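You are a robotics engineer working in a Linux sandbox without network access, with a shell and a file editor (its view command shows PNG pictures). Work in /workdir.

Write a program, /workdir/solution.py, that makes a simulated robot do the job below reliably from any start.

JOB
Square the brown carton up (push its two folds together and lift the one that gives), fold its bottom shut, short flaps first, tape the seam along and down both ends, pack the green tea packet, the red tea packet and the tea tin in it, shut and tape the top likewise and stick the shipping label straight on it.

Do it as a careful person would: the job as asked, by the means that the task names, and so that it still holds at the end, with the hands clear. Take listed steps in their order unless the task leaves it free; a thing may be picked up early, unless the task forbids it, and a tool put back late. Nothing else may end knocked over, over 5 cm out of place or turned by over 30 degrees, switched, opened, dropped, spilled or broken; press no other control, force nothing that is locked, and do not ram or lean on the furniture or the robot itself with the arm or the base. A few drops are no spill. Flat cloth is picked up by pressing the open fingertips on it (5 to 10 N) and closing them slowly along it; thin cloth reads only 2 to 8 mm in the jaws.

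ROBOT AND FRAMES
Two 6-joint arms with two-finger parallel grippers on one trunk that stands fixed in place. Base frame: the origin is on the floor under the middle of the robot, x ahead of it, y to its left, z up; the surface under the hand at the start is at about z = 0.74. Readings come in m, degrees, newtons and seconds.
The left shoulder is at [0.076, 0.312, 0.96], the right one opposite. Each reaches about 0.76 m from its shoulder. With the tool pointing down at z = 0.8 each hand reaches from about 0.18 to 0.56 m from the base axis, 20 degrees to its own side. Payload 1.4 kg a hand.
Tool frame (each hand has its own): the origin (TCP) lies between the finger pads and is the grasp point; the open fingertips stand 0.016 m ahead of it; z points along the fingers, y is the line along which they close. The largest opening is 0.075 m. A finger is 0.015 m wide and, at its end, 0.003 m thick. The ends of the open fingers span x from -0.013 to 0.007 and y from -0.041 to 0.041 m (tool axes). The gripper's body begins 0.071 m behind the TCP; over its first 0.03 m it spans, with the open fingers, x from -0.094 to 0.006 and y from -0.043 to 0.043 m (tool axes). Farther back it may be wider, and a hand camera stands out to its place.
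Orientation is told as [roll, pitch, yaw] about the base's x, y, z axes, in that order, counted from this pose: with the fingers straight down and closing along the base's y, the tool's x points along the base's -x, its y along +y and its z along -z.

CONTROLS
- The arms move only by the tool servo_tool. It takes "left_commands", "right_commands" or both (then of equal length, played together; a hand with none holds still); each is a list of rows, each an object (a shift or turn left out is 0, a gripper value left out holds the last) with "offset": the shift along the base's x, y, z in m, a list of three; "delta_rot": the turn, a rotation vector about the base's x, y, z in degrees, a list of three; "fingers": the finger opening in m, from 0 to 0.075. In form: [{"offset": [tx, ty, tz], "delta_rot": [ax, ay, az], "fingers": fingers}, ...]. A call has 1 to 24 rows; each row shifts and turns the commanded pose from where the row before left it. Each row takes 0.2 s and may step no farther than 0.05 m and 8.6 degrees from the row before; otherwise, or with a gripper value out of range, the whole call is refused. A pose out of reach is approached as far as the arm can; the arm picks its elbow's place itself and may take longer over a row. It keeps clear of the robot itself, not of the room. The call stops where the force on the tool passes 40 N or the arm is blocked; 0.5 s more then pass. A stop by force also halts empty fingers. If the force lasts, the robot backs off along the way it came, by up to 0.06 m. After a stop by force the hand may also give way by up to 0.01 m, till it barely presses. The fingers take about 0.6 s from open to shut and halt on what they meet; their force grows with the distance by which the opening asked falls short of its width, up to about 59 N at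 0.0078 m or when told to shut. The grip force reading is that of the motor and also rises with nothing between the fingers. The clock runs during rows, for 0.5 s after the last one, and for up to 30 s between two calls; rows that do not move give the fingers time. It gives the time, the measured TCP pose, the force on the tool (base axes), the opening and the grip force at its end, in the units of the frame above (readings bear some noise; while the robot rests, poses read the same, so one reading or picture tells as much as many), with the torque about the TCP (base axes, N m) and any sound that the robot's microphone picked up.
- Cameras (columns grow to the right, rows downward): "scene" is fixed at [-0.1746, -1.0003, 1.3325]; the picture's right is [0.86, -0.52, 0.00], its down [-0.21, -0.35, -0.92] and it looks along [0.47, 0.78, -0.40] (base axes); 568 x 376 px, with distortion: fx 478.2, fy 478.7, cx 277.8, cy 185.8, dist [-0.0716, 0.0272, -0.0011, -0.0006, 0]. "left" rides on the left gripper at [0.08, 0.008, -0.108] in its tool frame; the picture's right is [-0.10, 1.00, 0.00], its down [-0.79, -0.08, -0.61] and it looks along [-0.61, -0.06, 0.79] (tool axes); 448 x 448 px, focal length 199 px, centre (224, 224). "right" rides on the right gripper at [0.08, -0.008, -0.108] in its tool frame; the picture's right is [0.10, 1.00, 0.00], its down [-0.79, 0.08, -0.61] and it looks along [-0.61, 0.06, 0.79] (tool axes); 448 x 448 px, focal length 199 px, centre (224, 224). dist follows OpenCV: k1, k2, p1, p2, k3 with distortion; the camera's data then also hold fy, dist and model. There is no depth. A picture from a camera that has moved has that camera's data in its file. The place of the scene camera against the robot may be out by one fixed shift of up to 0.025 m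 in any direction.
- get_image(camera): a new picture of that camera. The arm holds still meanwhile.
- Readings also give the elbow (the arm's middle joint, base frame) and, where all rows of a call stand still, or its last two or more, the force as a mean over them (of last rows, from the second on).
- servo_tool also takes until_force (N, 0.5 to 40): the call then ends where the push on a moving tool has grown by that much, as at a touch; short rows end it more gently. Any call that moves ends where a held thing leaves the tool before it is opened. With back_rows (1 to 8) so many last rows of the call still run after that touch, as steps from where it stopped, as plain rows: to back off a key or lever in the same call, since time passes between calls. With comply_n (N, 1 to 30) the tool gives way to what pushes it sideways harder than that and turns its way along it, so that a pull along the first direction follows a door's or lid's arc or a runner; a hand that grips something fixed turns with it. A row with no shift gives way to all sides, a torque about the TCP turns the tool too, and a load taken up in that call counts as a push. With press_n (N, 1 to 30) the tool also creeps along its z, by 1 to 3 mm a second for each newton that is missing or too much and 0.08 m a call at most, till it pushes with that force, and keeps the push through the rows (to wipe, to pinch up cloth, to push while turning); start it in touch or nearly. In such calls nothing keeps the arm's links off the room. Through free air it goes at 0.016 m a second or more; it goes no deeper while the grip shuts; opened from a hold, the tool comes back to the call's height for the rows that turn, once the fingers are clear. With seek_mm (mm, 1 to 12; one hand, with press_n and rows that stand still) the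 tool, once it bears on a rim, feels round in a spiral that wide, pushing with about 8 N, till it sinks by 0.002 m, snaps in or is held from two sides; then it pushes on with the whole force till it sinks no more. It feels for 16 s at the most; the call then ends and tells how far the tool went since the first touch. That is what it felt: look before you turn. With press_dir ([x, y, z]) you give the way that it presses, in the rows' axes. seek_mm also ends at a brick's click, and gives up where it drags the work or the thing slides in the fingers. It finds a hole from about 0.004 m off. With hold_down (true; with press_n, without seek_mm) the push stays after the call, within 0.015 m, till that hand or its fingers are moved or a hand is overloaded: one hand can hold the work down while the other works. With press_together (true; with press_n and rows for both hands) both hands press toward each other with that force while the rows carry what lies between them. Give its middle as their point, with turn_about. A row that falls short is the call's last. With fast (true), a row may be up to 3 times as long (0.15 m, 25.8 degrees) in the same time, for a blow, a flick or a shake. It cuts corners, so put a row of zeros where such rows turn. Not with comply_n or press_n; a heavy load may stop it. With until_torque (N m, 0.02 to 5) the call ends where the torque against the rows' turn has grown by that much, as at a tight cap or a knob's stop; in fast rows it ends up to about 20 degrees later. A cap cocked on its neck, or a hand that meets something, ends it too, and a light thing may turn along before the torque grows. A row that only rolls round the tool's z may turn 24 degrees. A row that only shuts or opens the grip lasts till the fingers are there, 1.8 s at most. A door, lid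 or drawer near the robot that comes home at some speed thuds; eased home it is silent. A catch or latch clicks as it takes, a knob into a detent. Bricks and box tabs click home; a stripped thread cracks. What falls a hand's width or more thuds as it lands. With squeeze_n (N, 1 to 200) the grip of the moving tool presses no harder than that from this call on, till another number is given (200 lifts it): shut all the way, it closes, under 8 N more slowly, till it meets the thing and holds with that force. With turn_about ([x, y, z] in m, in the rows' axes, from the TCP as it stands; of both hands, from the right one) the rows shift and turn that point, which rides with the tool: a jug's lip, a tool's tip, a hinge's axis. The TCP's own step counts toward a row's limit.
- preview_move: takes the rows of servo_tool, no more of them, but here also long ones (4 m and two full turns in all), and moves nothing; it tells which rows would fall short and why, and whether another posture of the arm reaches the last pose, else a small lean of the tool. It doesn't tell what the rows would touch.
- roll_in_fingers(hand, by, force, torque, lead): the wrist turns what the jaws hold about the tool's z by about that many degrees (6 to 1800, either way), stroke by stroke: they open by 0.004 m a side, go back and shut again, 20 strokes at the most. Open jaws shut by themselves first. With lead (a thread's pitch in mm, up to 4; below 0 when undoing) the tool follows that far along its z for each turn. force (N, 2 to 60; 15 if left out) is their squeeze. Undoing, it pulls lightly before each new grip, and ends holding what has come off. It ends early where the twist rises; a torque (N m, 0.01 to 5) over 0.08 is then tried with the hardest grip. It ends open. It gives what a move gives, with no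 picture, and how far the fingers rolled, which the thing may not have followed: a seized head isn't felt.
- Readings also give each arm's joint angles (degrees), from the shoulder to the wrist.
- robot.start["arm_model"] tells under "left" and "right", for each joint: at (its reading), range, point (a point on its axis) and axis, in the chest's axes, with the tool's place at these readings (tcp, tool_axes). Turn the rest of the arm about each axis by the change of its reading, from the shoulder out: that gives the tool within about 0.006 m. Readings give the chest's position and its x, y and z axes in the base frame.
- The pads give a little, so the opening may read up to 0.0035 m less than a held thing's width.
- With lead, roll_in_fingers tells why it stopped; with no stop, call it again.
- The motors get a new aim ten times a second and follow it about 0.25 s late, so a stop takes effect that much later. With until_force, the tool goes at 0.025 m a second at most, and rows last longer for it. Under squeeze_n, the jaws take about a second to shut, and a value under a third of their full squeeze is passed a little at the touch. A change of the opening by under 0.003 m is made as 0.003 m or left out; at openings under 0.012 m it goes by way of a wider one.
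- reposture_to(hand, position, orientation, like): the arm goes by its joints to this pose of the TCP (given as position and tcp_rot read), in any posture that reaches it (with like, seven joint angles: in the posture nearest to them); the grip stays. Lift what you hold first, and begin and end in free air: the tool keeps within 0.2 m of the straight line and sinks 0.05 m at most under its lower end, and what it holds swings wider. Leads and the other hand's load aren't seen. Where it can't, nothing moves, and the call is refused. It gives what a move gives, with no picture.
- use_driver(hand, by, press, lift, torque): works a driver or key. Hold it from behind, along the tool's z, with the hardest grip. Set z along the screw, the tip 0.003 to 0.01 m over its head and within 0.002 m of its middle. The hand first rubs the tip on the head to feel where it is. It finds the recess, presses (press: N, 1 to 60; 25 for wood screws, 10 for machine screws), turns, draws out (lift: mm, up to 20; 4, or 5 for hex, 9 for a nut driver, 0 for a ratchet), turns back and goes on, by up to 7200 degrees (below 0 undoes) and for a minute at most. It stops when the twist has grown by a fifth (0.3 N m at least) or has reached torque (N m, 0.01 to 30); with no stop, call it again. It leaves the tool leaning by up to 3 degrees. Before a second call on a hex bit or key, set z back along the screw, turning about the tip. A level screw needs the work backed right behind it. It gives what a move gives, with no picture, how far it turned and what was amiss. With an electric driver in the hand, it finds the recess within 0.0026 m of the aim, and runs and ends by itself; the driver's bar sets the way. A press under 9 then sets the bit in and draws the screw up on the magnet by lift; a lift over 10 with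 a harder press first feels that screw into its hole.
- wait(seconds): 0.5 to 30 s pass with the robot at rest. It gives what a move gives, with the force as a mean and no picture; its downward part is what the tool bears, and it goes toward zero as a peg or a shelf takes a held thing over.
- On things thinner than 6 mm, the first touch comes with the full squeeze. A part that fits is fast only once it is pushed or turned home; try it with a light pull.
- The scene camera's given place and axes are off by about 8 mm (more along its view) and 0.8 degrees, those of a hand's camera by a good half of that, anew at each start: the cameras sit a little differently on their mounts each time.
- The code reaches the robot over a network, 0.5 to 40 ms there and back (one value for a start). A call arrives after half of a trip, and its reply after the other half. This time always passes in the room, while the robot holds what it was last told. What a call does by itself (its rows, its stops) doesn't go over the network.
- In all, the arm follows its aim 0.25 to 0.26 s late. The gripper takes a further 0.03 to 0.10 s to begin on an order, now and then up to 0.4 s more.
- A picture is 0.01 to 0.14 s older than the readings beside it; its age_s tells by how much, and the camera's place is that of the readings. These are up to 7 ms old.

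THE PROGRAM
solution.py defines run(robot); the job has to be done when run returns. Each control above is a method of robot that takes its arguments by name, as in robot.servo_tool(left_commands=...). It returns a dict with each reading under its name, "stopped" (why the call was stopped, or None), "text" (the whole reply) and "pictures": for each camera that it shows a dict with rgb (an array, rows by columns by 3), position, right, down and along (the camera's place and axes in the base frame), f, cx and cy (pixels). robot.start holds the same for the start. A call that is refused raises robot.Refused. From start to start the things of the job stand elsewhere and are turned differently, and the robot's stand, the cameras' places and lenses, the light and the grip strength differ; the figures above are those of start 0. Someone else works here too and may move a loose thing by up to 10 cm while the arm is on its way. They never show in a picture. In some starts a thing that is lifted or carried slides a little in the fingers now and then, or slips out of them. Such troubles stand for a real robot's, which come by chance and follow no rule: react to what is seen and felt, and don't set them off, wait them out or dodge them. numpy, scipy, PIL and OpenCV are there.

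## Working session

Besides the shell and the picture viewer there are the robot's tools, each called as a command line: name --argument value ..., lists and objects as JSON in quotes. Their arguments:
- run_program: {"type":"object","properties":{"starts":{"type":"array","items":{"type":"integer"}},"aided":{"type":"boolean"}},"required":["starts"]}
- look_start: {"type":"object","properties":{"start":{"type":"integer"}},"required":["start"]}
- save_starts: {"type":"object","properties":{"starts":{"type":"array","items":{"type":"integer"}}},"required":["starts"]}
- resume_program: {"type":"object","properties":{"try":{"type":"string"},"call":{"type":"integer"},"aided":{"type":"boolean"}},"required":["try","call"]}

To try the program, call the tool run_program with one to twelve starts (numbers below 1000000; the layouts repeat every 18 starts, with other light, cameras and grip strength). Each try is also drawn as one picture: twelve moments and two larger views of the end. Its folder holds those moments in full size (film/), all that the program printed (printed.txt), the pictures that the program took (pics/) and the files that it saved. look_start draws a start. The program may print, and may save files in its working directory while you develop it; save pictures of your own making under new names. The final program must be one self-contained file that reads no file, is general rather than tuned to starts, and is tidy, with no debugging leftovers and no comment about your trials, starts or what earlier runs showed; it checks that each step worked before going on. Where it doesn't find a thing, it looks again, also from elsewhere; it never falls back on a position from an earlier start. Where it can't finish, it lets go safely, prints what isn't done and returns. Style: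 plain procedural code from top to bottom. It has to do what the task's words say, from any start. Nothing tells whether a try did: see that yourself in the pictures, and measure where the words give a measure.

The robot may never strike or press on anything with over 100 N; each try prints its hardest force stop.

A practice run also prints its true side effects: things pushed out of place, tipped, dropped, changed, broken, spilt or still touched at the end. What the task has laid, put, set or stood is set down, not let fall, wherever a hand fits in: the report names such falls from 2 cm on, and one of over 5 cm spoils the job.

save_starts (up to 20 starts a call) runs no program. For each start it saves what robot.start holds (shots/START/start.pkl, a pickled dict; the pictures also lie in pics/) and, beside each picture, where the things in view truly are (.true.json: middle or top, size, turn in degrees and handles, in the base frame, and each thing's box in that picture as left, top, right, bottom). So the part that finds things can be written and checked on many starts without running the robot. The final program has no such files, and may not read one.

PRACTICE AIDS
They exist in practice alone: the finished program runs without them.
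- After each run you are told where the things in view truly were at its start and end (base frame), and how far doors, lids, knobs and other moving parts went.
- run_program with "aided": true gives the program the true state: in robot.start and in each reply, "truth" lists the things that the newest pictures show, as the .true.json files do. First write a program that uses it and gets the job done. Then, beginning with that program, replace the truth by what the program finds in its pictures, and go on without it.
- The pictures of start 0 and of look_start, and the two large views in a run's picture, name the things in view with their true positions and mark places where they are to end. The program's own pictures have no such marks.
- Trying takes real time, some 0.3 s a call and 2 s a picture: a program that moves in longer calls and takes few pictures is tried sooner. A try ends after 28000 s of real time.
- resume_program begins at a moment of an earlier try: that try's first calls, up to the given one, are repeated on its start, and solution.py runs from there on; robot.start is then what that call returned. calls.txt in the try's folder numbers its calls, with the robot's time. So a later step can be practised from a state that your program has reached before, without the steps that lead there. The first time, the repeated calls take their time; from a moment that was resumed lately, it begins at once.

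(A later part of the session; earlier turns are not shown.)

```bash
cd /workdir; cat src/4_motion.py src/5_survey.py
```

```text
# ---------------------------------------------------------------- moving

def play(paths, openings=None, **options):
    """Sends the arms along rows of joint angles. Gives why they were stopped, or None."""
    poses = {}
    for hand, path in paths.items():
        rows = []
        for joints in path:
            S.trend[hand] = np.clip(S.trend[hand] + (joints - S.joints[hand]) / 0.8, -1, 1)
            S.joints[hand] = joints
            rows.append(joints + FRICTION_LAG * S.trend[hand])
        poses[hand] = np.vstack([S.sent[hand], rows])
    parts = 1
    for hand, path in poses.items():
        _, tcp, axes = arm(hand, path, NOMINAL)
        length = np.maximum(np.linalg.norm(np.diff(tcp, axis=0), axis=1) / 0.045, np.linalg.norm(turn_between(axes[:-1], axes[1:]), axis=1) / 8)
        parts = np.maximum(parts, np.ceil(length).astype(int))
    times = np.r_[0, np.concatenate([k + np.linspace(0, 1, count + 1)[1:] for k, count in enumerate(parts)])]
    done = 0
    while done < len(times) - 1:
        chunk, commands = times[done + 1:done + 25], {}
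        for hand, path in poses.items():
            rows = np.vstack([S.sent[hand], np.array([np.interp(chunk, np.arange(len(path)), column) for column in path.T]).T])
            _, tcp, axes = arm(hand, rows, NOMINAL)
            commands[hand + "_commands"] = [{"offset": shift.tolist(), "delta_rot": twist.tolist()}
                                            for shift, twist in zip(np.diff(tcp, axis=0), turn_between(axes[:-1], axes[1:]))]
            for row, time in zip(commands[hand + "_commands"], chunk):
                opening = openings[hand][int(np.ceil(time)) - 1] if openings and hand in openings else None
                if opening is not None:
                    row["fingers"] = S.opening[hand] = float(opening)
            S.sent[hand] = rows[-1]
        S.reply = S.robot.servo_tool(**commands, **options)
        S.heard += str(S.reply.get("heard") or "")
        done += len(chunk)
        if S.reply["stopped"]:
            for hand in paths:
                resume_from_reading(hand)
            break
    for hand, name in S.carried.items():
        point, axes = where(hand)
        S.things[name] = np.r_[point, Rotation.from_matrix(axes).as_euler("xyz", degrees=True)]
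    return S.reply["stopped"]


def resume_from_reading(hand):
    S.sent[hand] = S.joints[hand] = read_joints(hand)
    S.bias[hand], S.trend[hand], S.aim[hand] = np.zeros(6), np.zeros(6), Aim(*where(hand))


def loaded(hand, joints, forces):
    """The joint angles to ask for so that the working point bears with these forces."""
    points = tool_at(hand, joints[:, None] + 0.01 * np.eye(7, 6))[0]
    torques = np.einsum("njk,nk->nj", (points[:, :6] - points[:, 6:]) / np.radians(0.01), forces)
    return joints + np.degrees(torques / STIFFNESS)


def move(*moments, step=0.025, **options):
    """Leads the hands in straight lines through the aims of the moments.

    A moment is a dict with an aim for each moving hand and, where that changes, the carton's state."""
    legs = {hand: [S.aim[hand]] + [moment[hand] for moment in moments] for hand in SIDES if hand in moments[0]}
    counts = 1
    for leg in legs.values():
        counts = np.maximum(counts, [int(max(np.linalg.norm(b.point - a.point) / step, np.linalg.norm(b.force - a.force) / 3,
                                             np.linalg.norm(turn_between(a.axes, b.axes)) / min(7, 400 * step)) + 0.99)
                                     for a, b in zip(leg, leg[1:])])
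    rows, openings = {}, {}
    for hand, leg in legs.items():
        points, axes, forces, openings[hand] = [], [], [], []
        for a, b, count in zip(leg, leg[1:], counts):
            share = np.linspace(0, 1, count + 1)[1:, None]
            points.append(a.point + share * (b.point - a.point))
            axes.append(turn(share * turn_between(a.axes, b.axes)) @ a.axes)
            forces.append(a.force + share * (b.force - a.force))
            openings[hand] += [b.opening] * count
        joints, spare = joints_for(hand, np.vstack(points), np.vstack(axes))
        if spare.min() < -2:
            raise Trouble(f"the {hand} hand cannot reach")
        rows[hand] = np.clip(loaded(hand, joints, np.vstack(forces)) + S.bias[hand], LOWEST - 5 * np.eye(6)[2], HIGHEST)
    S.aim.update({hand: leg[-1]._replace(opening=None) for hand, leg in legs.items()})
    stopped = play(rows, openings, **options)
    if "carton" in moments[-1]:
        S.things["carton"] = moments[-1]["carton"].copy()
    if stopped and "until_force" not in options:
        raise Trouble(f"the arm was stopped: {stopped}")
    return stopped


def use(hand, point=FINGERTIP, frame=EYE):
    """Makes another point and other axes of the tool the ones that aims refer to."""
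    old_point, old_frame = S.tool[hand]
    axes = S.aim[hand].axes @ old_frame.T
    S.aim[hand] = S.aim[hand]._replace(point=S.aim[hand].point + axes @ (point - old_point), axes=axes @ frame)
    S.tool[hand] = point, frame


def shifted(hand, shift, force=0 * Z, opening=None):
    return Aim(S.aim[hand].point + shift, S.aim[hand].axes, force, opening)


def trim(hands, gain=0.8, bearing=None):
    """Corrects for how far the hands are off their aims, but not in a direction where they bear."""
    for hand in hands:
        point, axes = S.aim[hand][:2]
        if bearing is not None:
            point = point + bearing * ((where(hand)[0] - point) @ bearing)
        S.bias[hand] = np.clip(S.bias[hand] + gain * (joints_for(hand, point, axes)[0] - read_joints(hand)), -6, 6)


def settle(*hands):
    """Brings hands that are in free air onto their aims."""
    for _ in range(3):
        if all(np.linalg.norm(where(hand)[0] - S.aim[hand].point) < 0.0015 for hand in hands):
            break
        trim(hands)
        move({hand: S.aim[hand] for hand in hands})


def grip(hand, opening, **options):
    """Opens or shuts the fingers and gives the gap that they reach."""
    play({hand: [S.joints[hand]] * 4}, {hand: [opening] * 4}, **options)
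    return S.reply[hand + "_finger_gap"]


def wait(seconds):
    S.reply = S.robot.wait(seconds=seconds)


def room(without=()):
    """What the arms keep clear of: the table, what stands behind the work, and the things."""
    lean = turn(20 * Y)
    back = Solid(np.array([S.far, 0, TABLE]) + 0.5 * lean[:, 0], lean, (0.5, 2, 2))
    return [box((0, -2, 0), (2, 2, TABLE)), back] + S.unknown + ROBOT_BODY[1:] + all_solids(list(without) + list(S.carried.values()))


def freedom(hand, joints, solids, opening=None):
    """How far an arm at these joint angles is from the solids and from the other arm."""
    balls = arm_balls(hand, joints, opening)
    plinth = clearance(balls[..., :-11, :], ROBOT_BODY[:1]).min(-1)
    return np.minimum(np.minimum(clearance(balls, solids).min(-1), plinth), ball_gap(balls, arm_balls(OTHER[hand], read_joints(OTHER[hand]))))


def route(hand, goal, opening):
    """A short smooth way in joint angles that keeps clear of everything, or None."""
    start, solids, random = read_joints(hand), room(), np.random.default_rng(0)
    opening = max(opening or 0, S.opening[hand])
    share = np.linspace(0, 1, 33)[:, None]
    blend = np.hstack([(1 - share) ** 3, 3 * share * (1 - share) ** 2, 3 * share ** 2 * (1 - share), share ** 3])
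    ends = freedom(hand, np.array([start, goal]), solids, opening) - 0.004
    needed = np.minimum(0.03, np.minimum(ends[0] + 0.2 * share[:, 0] ** 1.5, ends[1] + 0.2 * (1 - share[:, 0]) ** 1.5))
    controls = np.linspace(start, goal, 4)[None]
    for attempt in range(30):
        ways = blend @ controls
        lack = np.maximum(needed - freedom(hand, ways, solids, opening), 0).sum(1)
        lack += np.maximum(np.maximum(LOWEST - ways, ways - HIGHEST).max((1, 2)) - 2, 0) / 100
        best = np.argmin(lack * 1e4 + np.linalg.norm(np.diff(ways, axis=1), axis=2).sum(1))
        if lack[best] == 0:
            return ways[best]
        controls = controls[best] + random.normal(size=(24, 4, 6)) * [[0], [1], [1], [0]] * random.uniform(0, 25, (24, 1, 1))
        controls[0] = np.linalg.lstsq(blend, ways[best], rcond=None)[0]
    return None


def travel(moment, speed=7):
    """Takes the hands through free air to their aims, one after the other."""
    aims = {hand: moment[hand] for hand in SIDES if hand in moment}
    waiting = dict(aims)
    for hand in list(aims) * 3:
        if hand not in waiting:
            continue
        goal, spare = joints_for(hand, *aims[hand][:2])
        if spare < -2:
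            raise Trouble(f"the {hand} hand cannot reach")
        way = route(hand, goal, aims[hand].opening)
        if way is None:
            park(OTHER[hand])
            if OTHER[hand] in aims:
                waiting[OTHER[hand]] = aims[OTHER[hand]]
            continue
        follow(hand, way, aims[hand].opening, speed)
        del waiting[hand]
    if waiting:
        raise Trouble("no free way for the arm")


def follow(hand, way, opening=None, speed=7):
    length = np.r_[0, np.cumsum(np.abs(np.diff(way, axis=0)).max(1) + 1e-6)]
    marks = length[-1] * (1 - np.cos(np.linspace(0, np.pi, int(1.3 * length[-1] / speed) + 3)[1:])) / 2
    rows = np.array([np.interp(marks, length, column) for column in way.T]).T
    S.bias[hand], S.aim[hand] = np.zeros(6), Aim(*tool_at(hand, way[-1]))
    stopped = play({hand: rows}, {hand: [opening] * len(rows)})
    if stopped:
        raise Trouble(f"the arm was stopped: {stopped}")


def park(hand):
    """Draws an arm back to its own side."""
    way = route(hand, np.array([SIDES[hand] * 15, -25, 105, 60, 90, 0]), None)
    if way is None:
        raise Trouble("no free way for the arm")
    follow(hand, way)


def adapt(moments, leeway, tools=None, without=()):
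    """Turns the hands about their fingertips as little as reach and room ask for, through all moments.

    `leeway` gives for each hand the turns (in its axes) that cost 1 each. Gives the cost and the tools."""
    tools = {hand: (FINGERTIP, EYE) for hand in leeway} | (tools or {})
    solids = room(["carton", *without]) + ROBOT_BODY[:1]
    cartons = [solids_of("carton", moment.get("carton")) for moment in moments]
    columns = np.cumsum([0] + [len(turns) for turns in leeway.values()])

    def tool_for(hand, shares):
        twist = np.broadcast_to(EYE, (len(shares), 3, 3))
        for share, vector in zip(shares.T, leeway[hand]):
            twist = turn(-share[:, None] * vector) @ twist
        return FINGERTIP + twist @ (tools[hand][0] - FINGERTIP), twist @ tools[hand][1]

    def cost(trials):
        total, balls = (trials ** 2).sum(1), {}
        for hand, first, last in zip(leeway, columns, columns[1:]):
            point, frame = tool_for(hand, trials[:, first:last])
            opening = S.opening[hand]
            for k, moment in enumerate(moments):
                if hand in moment:
                    opening = opening if moment[hand].opening is None else moment[hand].opening
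                    axes = moment[hand].axes @ np.swapaxes(frame, 1, 2)
                    joints, spare = solve(hand, moment[hand].point - apply(axes, point), axes)
                    balls[hand, k] = arm_balls(hand, joints, opening)
                    gap = clearance(balls[hand, k][:, TIP_BALLS:len(hand_balls(0))], cartons[k] + solids).min(1)
                    gap = np.minimum(gap, clearance(balls[hand, k][:, -11:], cartons[k] + solids[:-1]).min(1) - 0.01)
                    gap = np.minimum(gap, clearance(balls[hand, k][:, 2:TIP_BALLS], solids[1:]).min(1) + 0.006)
                    if (OTHER[hand], k) in balls:
                        gap = np.minimum(gap, ball_gap(balls[hand, k], balls[OTHER[hand], k]) + 0.002)
                    total += (np.maximum(8 - spare, 0) / 2) ** 2 + (np.maximum(0.008 - gap, 0) / 0.003) ** 2
        return total

    random, best = np.random.default_rng(0), np.zeros((1, columns[-1]))
    for scale in (1, 1, 0.7, 0.5, 0.35, 0.25, 0.15, 0.1):
        if cost(best[:1])[0] < 0.3:
            break
        spread = scale * random.normal(size=(120, columns[-1])) * (random.random((120, columns[-1])) < 0.7)
        trials = np.vstack([best, best[random.integers(len(best), size=120)] + spread])
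        best = trials[np.argsort(cost(trials))[:5]]
    return cost(best[:1])[0], {hand: tuple(part[0] for part in tool_for(hand, best[:1, first:last]))
                               for hand, first, last in zip(leeway, columns, columns[1:])}


def viewpoint(hand, target, distance, near=None):
    """Joint angles near the given ones from which a hand's camera sees the target from above."""
    random, near = np.random.default_rng(0), read_joints(hand) if near is None else near
    tilt, toward, roll, stretch = random.uniform([0, -180, -180, 0.75], [65, 180, 180, 1.25], (12000, 4)).T
    axes = pointing(tilt, toward, roll) @ turn(7 * Y)
    joints, spare = solve(hand, target - apply(axes, S.mount[hand][0] + (distance * stretch)[:, None] * unit(Z - 0.12 * X)), axes)
    cost = (((joints - near) / [30, 40, 40, 40, 40, 50]) ** 2).sum(1) + (tilt / 40) ** 4 + ((stretch - 1) / 0.15) ** 2 + 1000 * (spare < 5)
    best = np.argsort(cost)[:150]
    cost = cost[best] + 1000 * np.maximum(0.04 - freedom(hand, joints[best], room()), 0)
    return joints[best[cost.argmin()]]


def glance(hand, target, distance, near=None):
    """Takes a hand's camera to where it sees the target, and a picture."""
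    travel({hand: Aim(*tool_at(hand, viewpoint(hand, target, distance, near)))})
    wait(0.5)
    return snap(hand)


def back_off():
    """Takes the hands out of touch."""
    for hand in SIDES:
        resume_from_reading(hand)
        if freedom(hand, S.joints[hand], room()) < 0.015:
            ways = [0.05 * unit(Z * rise - reading(hand)[1][:, 2]) for rise in (0.2, 1, 5)]
            joints, spare = joints_for(hand, S.aim[hand].point + ways, np.array([S.aim[hand].axes] * 3))
            best = np.argmax(freedom(hand, joints, room()) + np.minimum(spare, 0))
            play({hand: np.linspace(S.joints[hand], np.clip(joints[best], LOWEST, HIGHEST), 6)[1:]})
            resume_from_reading(hand)


# ---------------------------------------------------------------- the first look round

def begin(robot):
    S.robot, S.reply, S.heard, S.mount = robot, robot.start, "", {}
    S.calibration, S.things, S.carried = np.zeros(40), {}, {}
    S.far, S.unknown = 0.56, [box((0.17, -2, 0), (2, 2, TABLE + 0.13))]
    S.tool = {hand: (FINGERTIP, EYE) for hand in SIDES}
    S.load = {hand: np.zeros((0, 4)) for hand in SIDES}
    S.opening = {hand: OPEN for hand in SIDES}
    S.sent, S.joints, S.bias, S.trend, S.aim = {}, {}, {}, {}, {}
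    for hand in SIDES:
        resume_from_reading(hand)
        make_view(hand, robot.start["pictures"][hand])


# For each hand: the y of the spot to look at, and the joint angles to look from.
TOUR = {"right": [(-0.55, (-35, -15, 95, 65, 90, 0)), (-0.5, (5, 0, 90, 70, 60, 60)), (-0.3, (-20, -10, 100, 60, 110, -50)),
                  (-0.2, (30, 10, 80, 70, 70, 90)), (-0.1, (15, -15, 100, 55, 100, 0)), (-0.1, (40, 15, 85, 65, 80, -80))],
        "left": [(0.1, (0, -10, 95, 65, 70, 0)), (0.0, (-35, 10, 85, 65, 100, 80)), (0.0, (-15, 15, 80, 70, 70, -70)),
                 (-0.15, (-60, 0, 95, 55, 115, -20)), (-0.2, (-45, 25, 70, 60, 90, 40))]}


def tour():
    views = [snap(hand) for hand in SIDES]
    for hand, stops in TOUR.items():
        park(OTHER[hand])
        for y, near in stops:
            views.append(glance(hand, np.array([0.44, y, TABLE]), 0.42, np.array(near)))
            if len(views) == 3:
                views.append(snap("scene"))
    park("left")
    return views + [snap("scene")]


def doubt_of(name, place, twist):
    """How far off a thing that stands on the table may be."""
    doubt = np.zeros(len(S.things[name]))
    doubt[[0, 1, YAW]] = place, place, twist * (name != "tea tin")
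    return doubt


def discover(name, views):
    """Looks for a thing all over the table. Gives how well the pictures bear it out."""
    if name == "carton":
        S.things[name] = np.r_[0.47, -0.2, TABLE + 0.006, 90, 0, 90, 2, np.zeros(8)]
    else:
        S.things[name] = np.array([0.47, -0.2, GUN_HEIGHT if name == "tape gun" else BOARD_TOP, 0, 0, 0])
    search(views, name, np.array([0.3, 0.55]), {"tea tin": 0, "tape gun": 180, "feeder": 180}.get(name, 90))
    return search(views, name, 0.012, 6) / len(views)


def recognise(views):
    """Finds the things in the pictures and calibrates the arms and the cameras by them."""
    S.calibration, S.information, S.things = np.zeros(40), np.diag(CALIBRATION_DOUBT ** -2), {}
    for view in views:
        place_camera(view)
    for hand in SIDES:
        calibrate_mount(hand, [view for view in views if view.camera == hand])
    unlearned = S.calibration.copy(), S.information.copy()
    for name in ("carton", "feeder") + ITEMS:
        if discover(name, [view for view in views if view.camera == "scene"]) < 0.8:
            del S.things[name]
    for slack in (0.015, 0):
        for view in views:
            align(view, slack)
        S.calibration, S.information = unlearned
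        found, _ = fit(views, {name: doubt_of(name, 0.05, 10) for name in S.things}, (6, 5, 4, 3, 3, 2), learn=True)
        if slack:
            for name in ("carton", "feeder", "tape gun") + ITEMS:
                discover(name, views)
            for board, name, offset in (("tea board", "feeder", [-0.07, 0, 0]), ("gun board", "tape gun", [-0.14, 0.048, 0])):
                state = S.things[name]
                S.things[board] = np.r_[(state[:3] + axes_of(state) @ offset)[:2], TABLE, state[3:]]
                search(views, board, 0.045, 12)
    return found


def lay_out():
    """Notes the free stretch of the table between the two boards, and the place to work at."""
    tea, gun = corners(solids_of("tea board")), corners(solids_of("gun board"))
    S.near, S.far = min(tea[:, 0].min(), gun[:, 0].min()), max(tea[:, 0].max(), gun[:, 0].max()) + 0.015
    S.right_end, S.left_end = gun[:, 1].max(), tea[:, 1].min()
    S.unknown = [box((S.near - 0.02, tea[:, 1].max() + 0.02, 0), (2, 2, TABLE + 0.065))]
    S.spot = np.array([max(min(0.42, S.far - 0.2), S.near + 0.075), min(-0.16, S.left_end - 0.18), 0])
    S.gun_home = S.things["tape gun"].copy()


def survey():
    found = recognise(tour())
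    if min(found.values()) < 0.3:
        S.calibration, S.things = np.zeros(40), {}
        raise Trouble(f"the {min(found, key=found.get)} was not found")
    lay_out()


# ---------------------------------------------------------------- looking again

def best_state(views, name, states, parts):
    """The state at which the pictures bear these parts of a thing out best."""
    others, scores = all_solids([name]) + ROBOT_BODY, []
    for state in states:
        solids = solids_of(name, state)
        blockers = others + [solid for k, solid in enumerate(solids) if k not in parts]
        scores.append(sum(evidence(view, features(view, [solids[k] for k in parts], blockers), state[:3], np.zeros((1, 6)), 3)[0]
                          for view in views))
    return states[int(np.argmax(scores))].copy()


def locate(views, name):
    """Finds a thing where it was thought to be, or farther off if it fits clearly better there."""
    before = S.things[name].copy()
    search(views, name, 0.13, 45 * (name != "tea tin"))
    far_score, far_state = search(views, name, 0.01, 4 * (name != "tea tin")), S.things[name]
    S.things[name] = before
    if search(views, name, 0.015, 5 * (name != "tea tin")) < far_score - 0.15:
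        S.things[name] = far_state


def measure(views, name, flaps, walls):
    """Fits a thing to the pictures, the carton with its flaps or walls. Tells whether it is well seen."""
    doubt = doubt_of(name, 0.01, 3)
    if walls:
        S.things[name] = best_state(views, name, [lying(angle) for angle in range(2, 120, 4)], range(3, 12))
        doubt[[2, WALLS]] = 0.003, 4
    locate(views, name)
    for flap in flaps:
        states = np.repeat([S.things[name]], 30, 0)
        states[:, flap] = np.linspace(-45, 100, 30)
        S.things[name] = best_state(views, name, states, [3 * ((flap - BOTTOM[0]) % 4) + 1 + (flap >= TOP[0])])
        doubt[flap] = 5
    if name == "carton":
        doubt[WALLS] = max(doubt[WALLS], 1)
    landmarks = {other: doubt_of(other, 0.0007, 0.3) for other in S.things if other not in S.carried.values()}
    found, unsure = fit(views, landmarks | {name: doubt})
    return found[name] > 0.3 and unsure[name][:2].max() < 0.002


def look(name, flaps=(), walls=False):
    """Finds a thing again, if need be from elsewhere. Tells whether it and the hands stayed put."""
    before = S.things[name].copy()
    wait(0.5)
    views = [snap(camera) for camera in ("scene", *SIDES)]
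    if measure(views, name, flaps, walls):
        return np.linalg.norm(S.things[name][:2] - before[:2]) < 0.015 and abs(S.things[name][YAW] - before[YAW]) < 8
    for hand in ("right", "left"):
        if hand not in S.carried:
            S.things[name] = before.copy()
            views.append(glance(hand, corners(solids_of(name)).mean(0), 0.35))
            if measure(views, name, flaps, walls):
                return False
    S.things[name] = before
    raise Trouble(f"the {name} was not found")


def approach(plan, leeway, name="carton", tools=None):
    """Takes the hands to the first moment of a plan, and plans anew by a last look from there."""
    for _ in range(4):
        moments = plan()
        for hand, tool in adapt(moments, leeway, tools)[1].items():
            use(hand, *tool)
        travel(moments[0])
        if look(name):
            return plan()
    raise Trouble(f"the {name} does not stay where it is")
```

```bash
cd /workdir; cat src/6_square.py dev/spy.py dev/fake.py solution.py
```

```text
# ---------------------------------------------------------------- squaring the carton up

ANY_WAY = [15 * X, 15 * Y, 30 * Z]  # the leeway of a hand that works with its shut fingertips


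def carton_axes():
    along = swing(X, Y, S.things["carton"][YAW])
    return S.things["carton"][:3].copy(), along, np.cross(along, Z)


def placed(point, yaw, roll=None):
    """The carton's state when it stands at another place."""
    state = S.things["carton"].copy()
    state[[0, 1, ROLL, YAW]] = point[0], point[1], state[ROLL] if roll is None else roll, yaw
    return resting("carton", state)


def lying(walls):
    """The state of the carton on its side at another angle of the walls; the lowest wall stays."""
    state, along = S.things["carton"].copy(), carton_axes()[1]
    state[:3] += WIDTH / 2 * (swing(-along, Z, walls) - swing(-along, Z, state[WALLS]))
    state[WALLS] = walls
    return resting("carton", state)


def lower_hinge():
    """The middle of the hinge about which the right wall of the lying carton rises."""
    centre, along, _ = carton_axes()
    return centre - WIDTH / 2 * swing(-along, Z, S.things["carton"][WALLS]) - LENGTH / 2 * along


def drag_flat(goal):
    """Slides the flat carton with two fingertips to a place, square to the robot."""
    def plan():
        centre, along, _ = carton_axes()
        start, end = np.r_[centre[:2], TABLE + 0.011], np.r_[goal[:2], TABLE + 0.011]
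        before, after = leaning(along, 0, 12, 0), leaning(Y, 0, 12, 0)
        return [dict(right=Aim(start + 0.07 * Z, before, opening=OPEN)), dict(right=Aim(start + 0.01 * Z, before)),
                dict(right=Aim(start, before, -7 * Z)),
                dict(right=Aim(end, after, 2 * unit(end - start) - 7 * Z), carton=placed(goal, 90)),
                dict(right=Aim(end + 0.08 * Z, after))]

    _, near, *slide, away = approach(plan, {"right": [20 * Y]})
    move(near)
    settle("right")
    move(*slide, step=0.01)
    move(away)


def open_up(lift, hardest):
    """Pushes the two folds together and lifts the right one till the walls stand."""
    def stop(push):
        along = carton_axes()[1]
        return Aim(foot, leaning(along, -35, 8, 15), -0.7 * push * along - 10 * Z, 0)

    def plan():
        hinge, along = lower_hinge() * [1, 1, 0] + TABLE * Z, carton_axes()[1]
        left, right = hinge + (LENGTH + 0.009) * along, hinge - (WIDTH + 0.012) * along + lift * Z
        moments = [dict(left=Aim(left + rise * Z, leaning(along, -35, 8, 15), opening=0),
                        right=Aim(right + rise * Z, leaning(along, 0, 8, -15), opening=0)) for rise in (0.07, 0.016, 0)]
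        return moments + [dict(moments[-1], right=Aim(hinge + 0.135 * Z, leaning(along, 30, 8, -15)), carton=lying(90))]

    _, near, down, _ = approach(plan, {"left": ANY_WAY, "right": [20 * Y]})
    along, foot, fold = carton_axes()[1], down["left"].point, down["right"].point + 0.014 * carton_axes()[1]
    move(near)
    settle("left", "right")
    move(dict(down, left=stop(0)), step=0.005)
    trim(["right"])
    for push in range(5, hardest + 1, 5):
        move(dict(left=stop(push), right=Aim(fold + 0.0004 * push * Z, down["right"].axes, push * along)), step=0.006)
        advance = (where("right")[0] - fold) @ along
        if advance > 0.02:
            raise Trouble("the fingertip slipped over the fold")
        trim(["right"], 0.7, along)
        fold = fold + advance * along
    S.things["carton"][:3] += along * ((fold - lower_hinge()) @ along + WIDTH + 0.003)
    hinge = lower_hinge() - 0.003 * along

    def rising(angle, push, radius, lean):
        return dict(left=stop(push), right=Aim(hinge + radius * swing(-along, Z, angle), leaning(along, lean, 8, -15), push * along))

    move(*[rising(angle, push, WIDTH - 0.0002 * angle, angle / 3)
           for angle, push in ((10, 20), (15, 14), (22, 10), (30, 8), (45, 6), (60, 4), (75, 3), (90, 3), (96, 3))], step=0.012)
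    move(*[rising(angle, 0, 0.132, 30) for angle in (85, 70, 55, 40, 30)], step=0.012)
    move(dict(left=stop(0), right=shifted("right", 0.05 * Z - 0.03 * along), carton=lying(40)))


def crease(farthest):
    """Folds the walls on beyond square and holds them, so that they spring back to square."""
    def plan():
        hinge, along = lower_hinge(), carton_axes()[1]
        slide = max(hinge[1] + LENGTH - S.spot[1] - LENGTH / 2 - 0.02, 0) * along
        foot = (hinge + (LENGTH + 0.009) * along) * [1, 1, 0] + TABLE * Z
        pushed = placed(S.things["carton"][:3] - slide, heading(along))
        return [dict(left=Aim(point, leaning(along, -35, 8, 15), opening=0), carton=state) for point, state in (
            (foot + 0.03 * along + 0.05 * Z, S.things["carton"]), (foot + 0.004 * (along + Z), S.things["carton"]),
            (foot - slide - 0.003 * along + 0.004 * Z, pushed))]

    def stop(moment):
        return dict(moment, left=Aim(foot.point - 0.004 * Z, foot.axes, -5 * Z))

    def pushing(angle, gap=0):
        axes = leaning(along, 40, 15, -10)
        point = hinge + 0.117 * swing(-along, Z, angle) + (CARD + gap) * swing(-Z, -along, angle) + 0.03 * axes[:, 1]
        return dict(right=Aim(point - 3 * gap * axes[:, 2], axes, 2.5 * along * (gap == 0), 0.06), carton=lying(angle))

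    def pressing(angle, force):
        axes = leaning(along, np.interp(angle, [95, 125], [40, 5]), 15, -10)
        point = hinge + WIDTH * swing(-along, Z, angle) + 0.046 * along + CARD * Z - 0.03 * axes[:, 1]
        return dict(right=Aim(point, axes, force, 0.06), carton=lying(angle))

    slide = plan()
    if np.linalg.norm(where("left")[0] - slide[1]["left"].point) > 0.025:
        slide = approach(plan, {"left": ANY_WAY})
    move(*slide[1:], step=0.008)
    foot = slide[-1]["left"]
    move(stop({}))
    if not look("carton", walls=True):
        raise Trouble("the carton is not where it was pushed to")
    hinge, along, start = lower_hinge(), carton_axes()[1], S.things["carton"][WALLS]
    rise = [pushing(angle) for angle in np.linspace(start, 88, 5)] + [pressing(92, 2.5 * along - 8 * Z)]
    over = [pressing(angle, np.interp(angle, [90, 110], [2.5, 1]) * along - 8 * Z) for angle in np.linspace(100, farthest, 5)]
    use("right", *adapt([pushing(start, 0.02)] + rise + over, {"right": [15 * Y]})[1]["right"])
    travel(pushing(start, 0.02))
    settle("right")
    move(*rise, step=0.012)
    move(dict(left=Aim(foot.point + 0.008 * along + 0.01 * Z, foot.axes)))
    move(dict(left=shifted("left", 0.01 * along + 0.17 * Z)))
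    move(dict(left=shifted("left", 0.08 * along + 0.04 * Z)))
    move(*over, step=0.012)
    wait(30)
    wait(30)
    axes = over[-1]["right"].axes
    back = [pressing(angle, -3 * Z) for angle in np.linspace(farthest, 93, 6)[1:]]
    move(*[dict(moment, right=moment["right"]._replace(axes=axes)) for moment in back], step=0.008)
    move(dict(right=shifted("right", 0.07 * Z), carton=lying(90)))
    wait(10)


def square_up():
    look("carton", walls=True)
    if S.things["carton"][WALLS] < 20:
        goal = np.array([S.spot[0], S.right_end + 0.023 + (LENGTH + WIDTH) / 2, 0])
        for _ in range(3):
            miss = np.abs(S.things["carton"][[0, 1, YAW]] - [*goal[:2], 90])
            if np.all(miss < [0.025, 0.008, 5]):
                break
            drag_flat(goal)
            look("carton")
        open_up(*[(0.002, 25), (0.004, 30), (0.001, 30)][S.attempt % 3])
        look("carton", walls=True)
    if S.things["carton"][WALLS] < 20:
        raise Trouble("the carton did not open")
    if S.things["carton"][WALLS] < 84:
        crease(135)
        look("carton", walls=True)
    if abs(S.things["carton"][WALLS] - 90) > 7:
        raise Trouble("the carton is not square")


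"""dev wrapper: logs calls and truth"""
import sys,pickle,time,json,numpy as np; sys.path.insert(0,'/workdir/dev')
import main as M
from main import *
np.set_printoptions(precision=4,suppress=True,linewidth=220)
class Spy:
    def __init__(s,robot):
        s.r=robot; s.start=robot.start; s.Refused=robot.Refused; s.truth={}; s.all={}; s.n=0; s.t=robot.start.get('t',0)
        s.f=open('notes.txt','w',buffering=1); s.take(robot.start)
    def take(s,r):
        if r.get('truth'):
            s.truth={t['name'].replace('brown carton ',''):t for t in r['truth']}; s.all.update(s.truth)
        if 't' in r: s.t=r['t']
        return r
    def note(s,*a): print(f'[{s.n} {s.t:.0f}s]',*a,file=s.f)
    def __getattr__(s,k):
        def call(**kw):
            r=s.take(getattr(s.r,k)(**kw)); s.n+=1
            if r.get('stopped') and 'until_force' not in kw: s.note('  STOP',r['stopped'][:150])
            if r.get('heard'): s.note('  HEARD',str(r['heard'])[:80])
            return r
        return call
"""ideal robot for dry runs"""
import sys,pickle,numpy as np; sys.path.insert(0,'/workdir/dev')
import main as M
from main import *
np.set_printoptions(precision=3,suppress=True,linewidth=200)
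class Fake:
    class Refused(Exception): pass
    def __init__(s,st):
        s.start=pickle.load(open(f'/workdir/shots/{st}/start.pkl','rb')); s.t=0; s.n=0; s.g={h:0.075 for h in SIDES}; s.P={}
        for h in SIDES: s.P[h]=[np.array(s.start[h+'_position']),Rotation.from_euler('xyz',s.start[h+'_tcp_rot'],degrees=True).as_matrix()*[-1,1,-1]]
    def rep(s):
        s.n+=1; r=dict(t=s.t,stopped=None,text='',heard='rip snap')
        for h,(p,R) in s.P.items():
            r.update({h+'_position':p.tolist(),h+'_tcp_rot':Rotation.from_matrix(R*[-1,1,-1]).as_euler('xyz',degrees=True).tolist(),h+'_contact_force':[0,0,0],h+'_finger_gap':s.g[h]})
        return r
    def servo_tool(s,**k):
        for h in s.P:
            rows=k.get(h+'_commands',[]); assert len(rows)<=24
            for row in rows:
                assert np.linalg.norm(row['offset'])<=0.05 and np.linalg.norm(row['delta_rot'])<=8.6,row
                s.P[h]=[s.P[h][0]+row['offset'],turn(row['delta_rot'])@s.P[h][1]]; s.g[h]=row.get('fingers',s.g[h])
        s.t+=0.5+0.2*max(len(k.get(h+'_commands',[])) for h in s.P); return s.rep()
    def wait(s,seconds): s.t+=seconds; return s.rep()
    def get_image(s,camera):
        p=dict(s.start['pictures'][camera])
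        if camera!='scene':
            t,R=s.P[camera]; a,b=S.mount[camera]; p['position']=t+R@a; p['right'],p['down'],p['along']=(R@b).T
        return dict(pictures={camera:p})
import sys; sys.path.insert(0,'/workdir/dev')
from spy import *
def run(robot):
    spy=Spy(robot); begin(spy)
    V=tour()
    pickle.dump(dict(views=V,truth=spy.all,S={k:v for k,v in vars(S).items() if k not in('robot',)}),open('survey.pkl','wb'))
```

```bash
cd /workdir; cat dev/job.py
```

```text
from lib import *
def flat():
    pic('scene'); c,R,th=true_box(); return c,R[:,0]
def drag(target):
    c,a=flat(); yaw=np.degrees(np.arctan2(a[1],a[0]))-90
    R=rot([0,-12,yaw]); R1=rot([0,-12,0])
    move(right=jpath('right',tip([*c[:2],0.80],R,0.075)))
    t=tip([*c[:2],0.77],R); move(right=t); settle(right=t)
    touch('right',[0,0,-0.03]); move(right=rel('right',[0,0,-0.002]))
    move(right=(G.cmd['right'][0]+[*(target-c[:2]),0],rv([0,0,-yaw])@G.cmd['right'][1]),v=0.015)
    move(right=rel('right',[0,0,0.06],0.0)); boxnote('dragged')
def open_up():
    for hr in (0.002,0.004,0.001):
        c,a=flat(); c[2]=0.742; A=c+0.18*a; C=c-0.18*a
        RL=rot([-35,-8,15]); RR=rot([0,-8,-15])
        move(left=jpath('left',tip(A+0.011*a+0.07*Z,RL,0.0)))
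        move(right=tip(C-0.015*a+0.06*Z,RR,0.0))
        tl=tip(A+0.011*a+0.018*Z,RL);tr=tip(C-0.015*a+0.018*Z,RR)
        move(left=tl,right=tr); settle(left=tl,right=tr)
        touch('left',[0,0,-0.03]);touch('right',[0,0,-0.03])
        pl=pose('left')[0];pr=pose('right')[0]+[0,0,hr]; hands('touch')
        move(left=loaded('left',pl,RL,[0,0,-10]),right=(pr+[0,0,0.001],RR))
        for k in range(6):
            pr[1]=pose('right')[0][1]+0.01
            move(right=corr('right',pr,RR))
            if force('right')[1]<-4.5: break
        hands('pinch')
        z0=pr[2]; dz=G.cmd['right'][0][2]-pr[2]
        for F in (5,10,15,20,25,30):
            pr[1]=pose('right')[0][1]; pr[2]=z0+0.0004*F
            p,R=loaded('right',pr,RR,[0,F,0])
            if F>5: dz+=0.7*(zz-pose('right')[0][2])
            zz=pr[2]
            r=move(left=loaded('left',pl,RL,[0,-F*0.7,-10]),right=(p+[0,0,dz],R))
            if F>10: both(F)
            if r['stopped'] or true_box()[2]>4: break
        if true_box()[2]>4: break
        move(left=(pose('left')[0]+[0,0.0,0.002],RL),right=(pose('right')[0]+[0,-0.005,-0.005],RR))
        move(left=rel('left',[0,0.01,0.0]),right=rel('right',[0,-0.015,0.0]))
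        move(left=rel('left',[0,0,0.06]),right=rel('right',[0,0,0.06]))
    t0=tippos('right'); th0=np.radians(5.7)
    B=t0+0.15*np.array([0,np.cos(th0),-np.sin(th0)])
    def arc(a,F,R,r):
        t=np.radians(a); return push('right',B+r*np.array([0,-np.cos(t),np.sin(t)]),R,[0,F,0])
    for a,F in ((10,20),(15,14),(22,10),(30,8),(45,6),(60,4),(75,3),(90,3),(96,3)):
        move(left=loaded('left',pl,RL,[0,-F*0.7,-10]),right=arc(a,F,rot([a*0.33,-8,-15]),0.15-a*0.0002),v=0.02); boxnote(a)
    move(right=[arc(a,0,rot([30,-8,-15]),0.132) for a in (85,70,55,40)],v=0.015); boxnote('back')
    move(right=rel('right',[0,-0.02,0.04]))
    return pl,RL
def crease(pl,RL):
    move(right=rel('right',[0,-0.07,0.03],0.06))
    move(left=(pl+0.003*Z,RL)); pl=pl-0.06*Y
    move(left=(pl+0.004*Z,RL),v=0.01); settle(left=(pl+0.003*Z,RL)); move(left=rel('left',[0,0,-0.006]))
    pic('scene'); c,Rb,th=true_box(); a=Rb[:,0]; boxnote('shifted'); hands()
    w=lambda t:-a*np.cos(np.radians(t))+Z*np.sin(np.radians(t))
    B=c-0.075*w(th)-0.105*a
    def low(t,out=0):
        R=rot([40,-15,-10]); n=-a*np.sin(np.radians(t))-Z*np.cos(np.radians(t))
        return B+0.117*w(t)+(0.0033+out)*n+0.03*R[:,1],R
    def top(t):
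        R=rot([np.interp(t,[95,125],[40,5]),-15,-10])
        return B+0.15*w(t)+0.046*a+0.0033*Z-0.03*R[:,1],R
    p,R=low(th,0.012)
    move(right=[tip(p-0.05*R[:,2],R),tip(p,R)]); settle(right=tip(p,R))
    move(right=[push('right',*low(t),2.5*a) for t in (55,70,85)]+[push('right',*top(92),2.5*a-8*Z)],v=0.015); boxnote(92); hands()
    move(left=[(pl+0.01*Z+0.008*Y,RL),(pl+[0,0.01,0.18],RL),(pl+[0,0.06,0.22],RL)]); boxnote('left off')
    for t in (100,110,120,130,135):
        move(right=push('right',*top(t),np.interp(t,[90,110],[2.5,1])*a-8*Z),v=0.015); boxnote(t); hands()
    pause(30); pause(30); boxnote('held')
    p,R=top(135)
    move(right=[push('right',top(t)[0],R,-3*Z) for t in (125,115,105,95)],v=0.01); boxnote('up')
    move(right=rel('right',[0,0,0.04],0.0)); boxnote('free')
    for k in range(2): pause(8); boxnote('free')
def clamp(h,a,phi,beta=55):
    s=1 if h=='left' else -1; b=np.radians(beta)
    return rv(phi*a)@frame(-s*np.cos(b)*a+np.sin(b)*np.cross(a,Z),x=-Z)
def tumble(ext,off,target,psi=88,F=5,skew=0.0,ph=(35,80),box=None):
    """ext: (near,far,down,up) extents about the centre; off: pinch point (forward,up) from the centre"""
    if box is None:
        pic('scene'); c,Rb,th=true_box(); a=Rb[:,0]*np.sign(Rb[1,0]); a[2]=0; a=unit(a)
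    else: c,a=box
    f=np.cross(a,Z)
    P=c+off[0]*f+off[1]*Z; S=dict(left=1,right=-1)
    def both_at(P,a,phi,gap,F,turn=0):
        sk=rv(turn*a)@Z*skew
        return {h:push(h,P+S[h]*((0.108+gap)*a-sk),clamp(h,a,phi),-S[h]*F*a,0.0) for h in S}
    p0,p1=ph
    T=both_at(P+0.1*Z,a,p0+10,0.05,0)
    move(left=jpath('left',T['left']),right=jpath('right',T['right']))
    T=both_at(P,a,p0,0.02,0); move(**T); settle(**T); hands('beside')
    E={h:G.cmd[h][0]-T[h][0] for h in S}
    def go(W,**kw): move(**{h:[(w[h][0]+E[h],)+w[h][1:] for w in W] for h in S},**kw)
    go([both_at(P,a,p0,0.0,F)],v=0.008); hands('pinched'); boxnote()
    a1=rv([0,0,psi])@X; f1=np.cross(a1,Z)
    corners=np.array([[x-off[0],z-off[1]] for x in (-ext[0],ext[1]) for z in (-ext[2],ext[3])])
    def turned(d,v):
        d=np.radians(d); return np.array([v[0]*np.cos(d)+v[1]*np.sin(d),-v[0]*np.sin(d)+v[1]*np.cos(d)])
    height=lambda d:0.74-min(turned(d,k)[1] for k in corners)
    Q=np.array([*target,0])+turned(90,off)[0]*f1; top=max(height(d) for d in range(91))+0.015
    W=[]
    for k in np.linspace(0,1,7)[1:]:
        p=P+(Q-P)*k; p[2]=P[2]+(top-P[2])*k
        W.append(both_at(p,unit(a+(a1-a)*k),p0+(p1-p0)*k,0,F,90*k))
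    go(W,v=0.012,w=4); hands('turned'); boxnote(); pic('scene')
    Q=Q+height(90)*Z
    go([both_at(Q,a1,p1,0,F,90)],v=0.006); hands('down'); boxnote(); pic('scene')
    go([both_at(Q,a1,p1,0.025,0,90)],v=0.008); boxnote('let go')
    go([both_at(Q+0.08*Z,a1,p1-25,0.06,0,90)]); pic('scene'); boxnote()
SIDE=dict(left=1,right=-1)
def standing():
    pic('scene'); c,Rb,th=true_box(); a=Rb[:,0]*np.sign(Rb[1,0]); a[2]=0; a=unit(a)
    return c,a,np.cross(a,Z)
def poke(h,a,gam,fwd=0,roll=0):
    s=SIDE[h]; g=np.radians(gam)
    return rv(-fwd*a)@frame(-s*a*np.sin(g)-Z*np.cos(g),x=s*a)@rv([0,0,-s*roll])
def fold_short(hold=20,end=140):
    c,a,f=standing()
    def at(t,r,out=0,gam=32,F=0):
        t=np.radians(t); T={}
        for h,s in SIDE.items():
            w=Z*np.cos(t)-s*a*np.sin(t); n=s*a*np.cos(t)+Z*np.sin(t)
            T[h]=push(h,c+0.047*Z+s*0.105*a+r*w+(0.004+out)*n,poke(h,a,gam,20,10),-F*n,0.0)
        return T
    T=at(0,0.075,0.05); move(**{h:jpath(h,T[h]) for h in T})
    T=at(0,0.055,0.015); move(**T); settle(**T); hands('beside')
    E={h:G.cmd[h][0]-T[h][0] for h in T}
    def go(W,**kw): move(**{h:[(w[h][0]+E[h],)+w[h][1:] for w in W] for h in SIDE},**kw)
    for t in (0,30,60,90,115,end):
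        go([at(t,np.interp(t,[0,90,140],[0.055,0.05,0.045]),F=2)],v=0.012); boxnote(t); hands()
    pic('scene'); pause(hold)
    go([at(t,0.045) for t in (115,90,70)]+[at(60,0.05,0.02),at(0,0.11,0.02)],v=0.012); pic('scene'); boxnote('free'); pause(3); boxnote()
def fold_long(hold=10):
    c,a,f=standing(); D=dict(left=-f,right=f); R={h:poke(h,a,50,25,30) for h in SIDE}
    def pt(h,t,r,out=0):
        t=np.radians(t); w=Z*np.cos(t)-D[h]*np.sin(t); n=D[h]*np.cos(t)+Z*np.sin(t)
        return c+0.0505*Z+0.075*D[h]+r*w+(0.005+out)*n+0.003*SIDE[h]*a,n
    def at(t,r,out=0,F=0): return {h:push(h,pt(h,t,r,out)[0],R[h],-F*pt(h,t,r,out)[1],0.0) for h in SIDE}
    T=at(0,0.11,0.03); move(**{h:jpath(h,T[h]) for h in T})
    T=at(0,0.06,0.015); move(**T); settle(**T); hands('beside')
    E={h:G.cmd[h][0]-T[h][0] for h in T}
    def go(W,**kw): move(**{h:[(w[h][0]+E[h],)+w[h][1:] for w in W] for h in SIDE},**kw)
    for t in (0,12,24,36,48,60,72,84,91):
        r=np.interp(t,[0,50,90],[0.06,0.06,0.052])
        go([at(t,r,F=np.interp(t,[0,45],[1.5,6]))],v=0.012); boxnote(t)
        e={h:pt(h,t,r)[0]-tippos(h) for h in SIDE}; note((e['left']*1000).round(),(e['right']*1000).round(),force('left'),force('right'))
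        for h in SIDE: E[h]=E[h]+0.6*e[h]
    pic('scene'); pause(hold)
    go([at(t,0.055,F=2) for t in (70,50,30)]+[at(20,0.055,0.02),at(0,0.11,0.03)],v=0.012); pic('scene'); boxnote('free'); pause(3); boxnote()
def fetch_gun():
    ux=rv([0,0,11])@X; H=np.array([0.409,-0.537,0.772])+0.045*ux; R=rv([0,0,28])@TG
    move(right=jpath('right',(np.array([0.40,-0.45,1.0]),rot([0,-10,-30]),0.075),(H+[0,0,0.13],R,0.075)))
    move(right=(H,R)); settle(right=(H,R))
    move(right=(None,None,0.0)); move(right=(None,None,0.0))
    move(right=rel('right',[0,0,0.15]),v=0.02); note(gunstate(),G.last['right_finger_gap'])
def hold_flaps(c,a,s=0.065,F=14):
    R=rv([0,0,12])@poke('left',a,45); P=c+s*a+0.054*Z
    move(left=jpath('left',tip(P+0.08*Z,R,0.075))); t=tip(P+0.04*Z,R); move(left=t); settle(left=t)
    E=G.cmd['left'][0]-t[0]
    W=[push('left',P+z*Z,R,-f*Z) for z,f in ((0.02,4),(0.0,8),(0,F))]
    move(left=[(w[0]+E,w[1]) for w in W],v=0.01); hands('held'); boxnote()
GW=4.5
def gun_to(P,psi,al,F=(0,0,0)):
    """command with the gun's weight allowed for"""
    Rg=gunR(psi,al); P=np.array(P,float); p=P-Rg@ROLLER; R=Rg@TG
    q=ik('right',p,R); J=fk('right',q)[2]; F=np.asarray(F,float); W=GW*Z
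    dq=J.T@np.r_[F+W,np.cross(P-p,F)+np.cross(Rg@[0.048,0.015,0],W)]/KQ+G.dq
    return fk('right',q+np.degrees(dq))[:2]
G.dq=np.zeros(6)
def gun_settle(P,psi,al):
    move(right=gun_to(P,psi,al))
    G.dq=G.dq+0.9*np.radians(ik('right',*gun(P,psi,al))-ik('right',*pose('right')))
    move(right=gun_to(P,psi,al)); note('settled',np.degrees(G.dq).round(1),gunstate())
def shift(target,psi,F=4,phi=45,dz=0.02):
    c,a,f=standing(); P=c+dz*Z; a1=rv([0,0,psi])@X; Q=np.array([*target,P[2]])
    def at(P,a,gap,F): return {h:push(h,P+s*(0.108+gap)*a,clamp(h,a,phi),-s*F*a,0.0) for h,s in SIDE.items()}
    T=at(P+0.1*Z,a,0.05,0); move(**{h:jpath(h,T[h]) for h in T})
    T=at(P,a,0.02,0); move(**T); settle(**T); E={h:G.cmd[h][0]-T[h][0] for h in T}
    def go(W,**kw): move(**{h:[(w[h][0]+E[h],)+w[h][1:] for w in W] for h in SIDE},**kw)
    go([at(P,a,0,F)],v=0.008)
    go([at(P+(Q-P)*k+0.004*Z,unit(a+(a1-a)*k),0,F) for k in (0.25,0.5,0.75,1)]+[at(Q,a1,0,F)],v=0.01,w=3)
    go([at(Q,a1,0.025,0)],v=0.008); go([at(Q+0.1*Z,a1,0.06,0)]); boxnote('shifted')
def stroke1(c,a,al0=100):
    f=np.cross(a,Z); psi=np.degrees(np.arctan2(a[1],a[0]))
    P=c-0.2*a+0.12*Z
    move(right=jpath("right",gun_to(P,psi,60))); move(right=gun_path(P-0.07*Z,psi,80)); gun_settle(c-0.15*a,psi,al0)
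    P=c-0.12*a
    for F in (2,5,8,11):
        move(right=gun_to(P,psi,al0,F*a),v=0.006); note(F,gunstate())
        if G.heard: break
    for z,F,al in ((0.02,7,al0),(0.04,5,al0),(0.054,2,al0-5)):
        move(right=gun_to(P+z*Z,psi,al,F*a),v=0.006); note(z,gunstate())
    pic('scene')
    for s,z,F,al in ((-0.118,0.064,0,95),(-0.105,0.064,3,85),(-0.08,0.064,7,75),(-0.05,0.064,7,75),(-0.02,0.064,7,75)):
        move(right=gun_to(c+s*a+z*Z,psi,al,-F*Z),v=0.008); note(s,gunstate())
    boxnote(); pic('scene'); pic('left')
def gun_path(P,psi,al,n=6):
    p0,R0_=G.cmd['right']; p1,R1=gun_to(P,psi,al); o=TG.T@ROLLER
    w=Rot.from_matrix(R1@R0_.T).as_rotvec(degrees=True); W=[]
    for k in np.linspace(0,1,n+1)[1:]:
        R=rv(k*w)@R0_; W.append(((p0+R0_@o)*(1-k)+(p1+R1@o)*k-R@o,R))
    return W
def shift2(target,psi,beta,F=4,phi=45,dz=0.02):
    c,a,f=standing(); P=c+dz*Z; a1=rv([0,0,psi])@X; Q=np.array([*target,P[2]])
    def at(P,a,gap,F): return {h:push(h,P+s*(0.108+gap)*a,clamp(h,a,phi,beta[h]),-s*F*a,0.0) for h,s in SIDE.items()}
    T=at(P+0.1*Z,a,0.05,0); move(**{h:jpath(h,T[h]) for h in T})
    T=at(P,a,0.02,0); move(**T); settle(**T); E={h:G.cmd[h][0]-T[h][0] for h in T}
    def go(W,**kw): move(**{h:[(w[h][0]+E[h],)+w[h][1:] for w in W] for h in SIDE},**kw)
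    go([at(P,a,0,F)],v=0.008)
    go([at(P+(Q-P)*k+0.004*Z,unit(a+(a1-a)*k),0,F) for k in (0.25,0.5,0.75,1)]+[at(Q,a1,0,F)],v=0.01,w=3)
    go([at(Q,a1,0.025,0)],v=0.008); go([at(Q+0.1*Z,a1,0.06,0)]); boxnote('shifted')
def aim(tilt,head,roll):
    z=np.sin(np.radians(tilt))*(rv([0,0,head])@X)-np.cos(np.radians(tilt))*Z
    return frame(z,x=-Z)@rv([0,0,roll])
def hold_flaps2(c,a,s=0.065,F=14):
    R=poke('left',a,45); P=c+s*a+0.054*Z
    move(left=jpath('left',tip(P+0.08*Z,R,0.075))); t=tip(P+0.04*Z,R); move(left=t); settle(left=t)
    E=G.cmd['left'][0]-t[0]
    W=[push('left',P+z*Z,R,-f*Z) for z,f in ((0.02,4),(0.0,8),(0,F))]
    move(left=[(w[0]+E,w[1]) for w in W],v=0.01); hands('held'); boxnote()
def gun_back():
    ux=rv([0,0,11])@X; H=np.array([0.409,-0.537,0.772])+0.045*ux; R=rv([0,0,22])@TG
    move(right=jpath('right',(H+[0,0,0.25],R)),v=0.03,w=6); move(right=(H+[0,0,0.04],R)); note(gunstate())
    move(right=(H+[0,0,0.005],R),v=0.006); note(gunstate()); move(right=(None,None,0.06)); move(right=rel('right',[0,0,0.12])); pic('scene'); note(gunstate(),G.truth.get('red tape gun',{}).get('yaw'))
```

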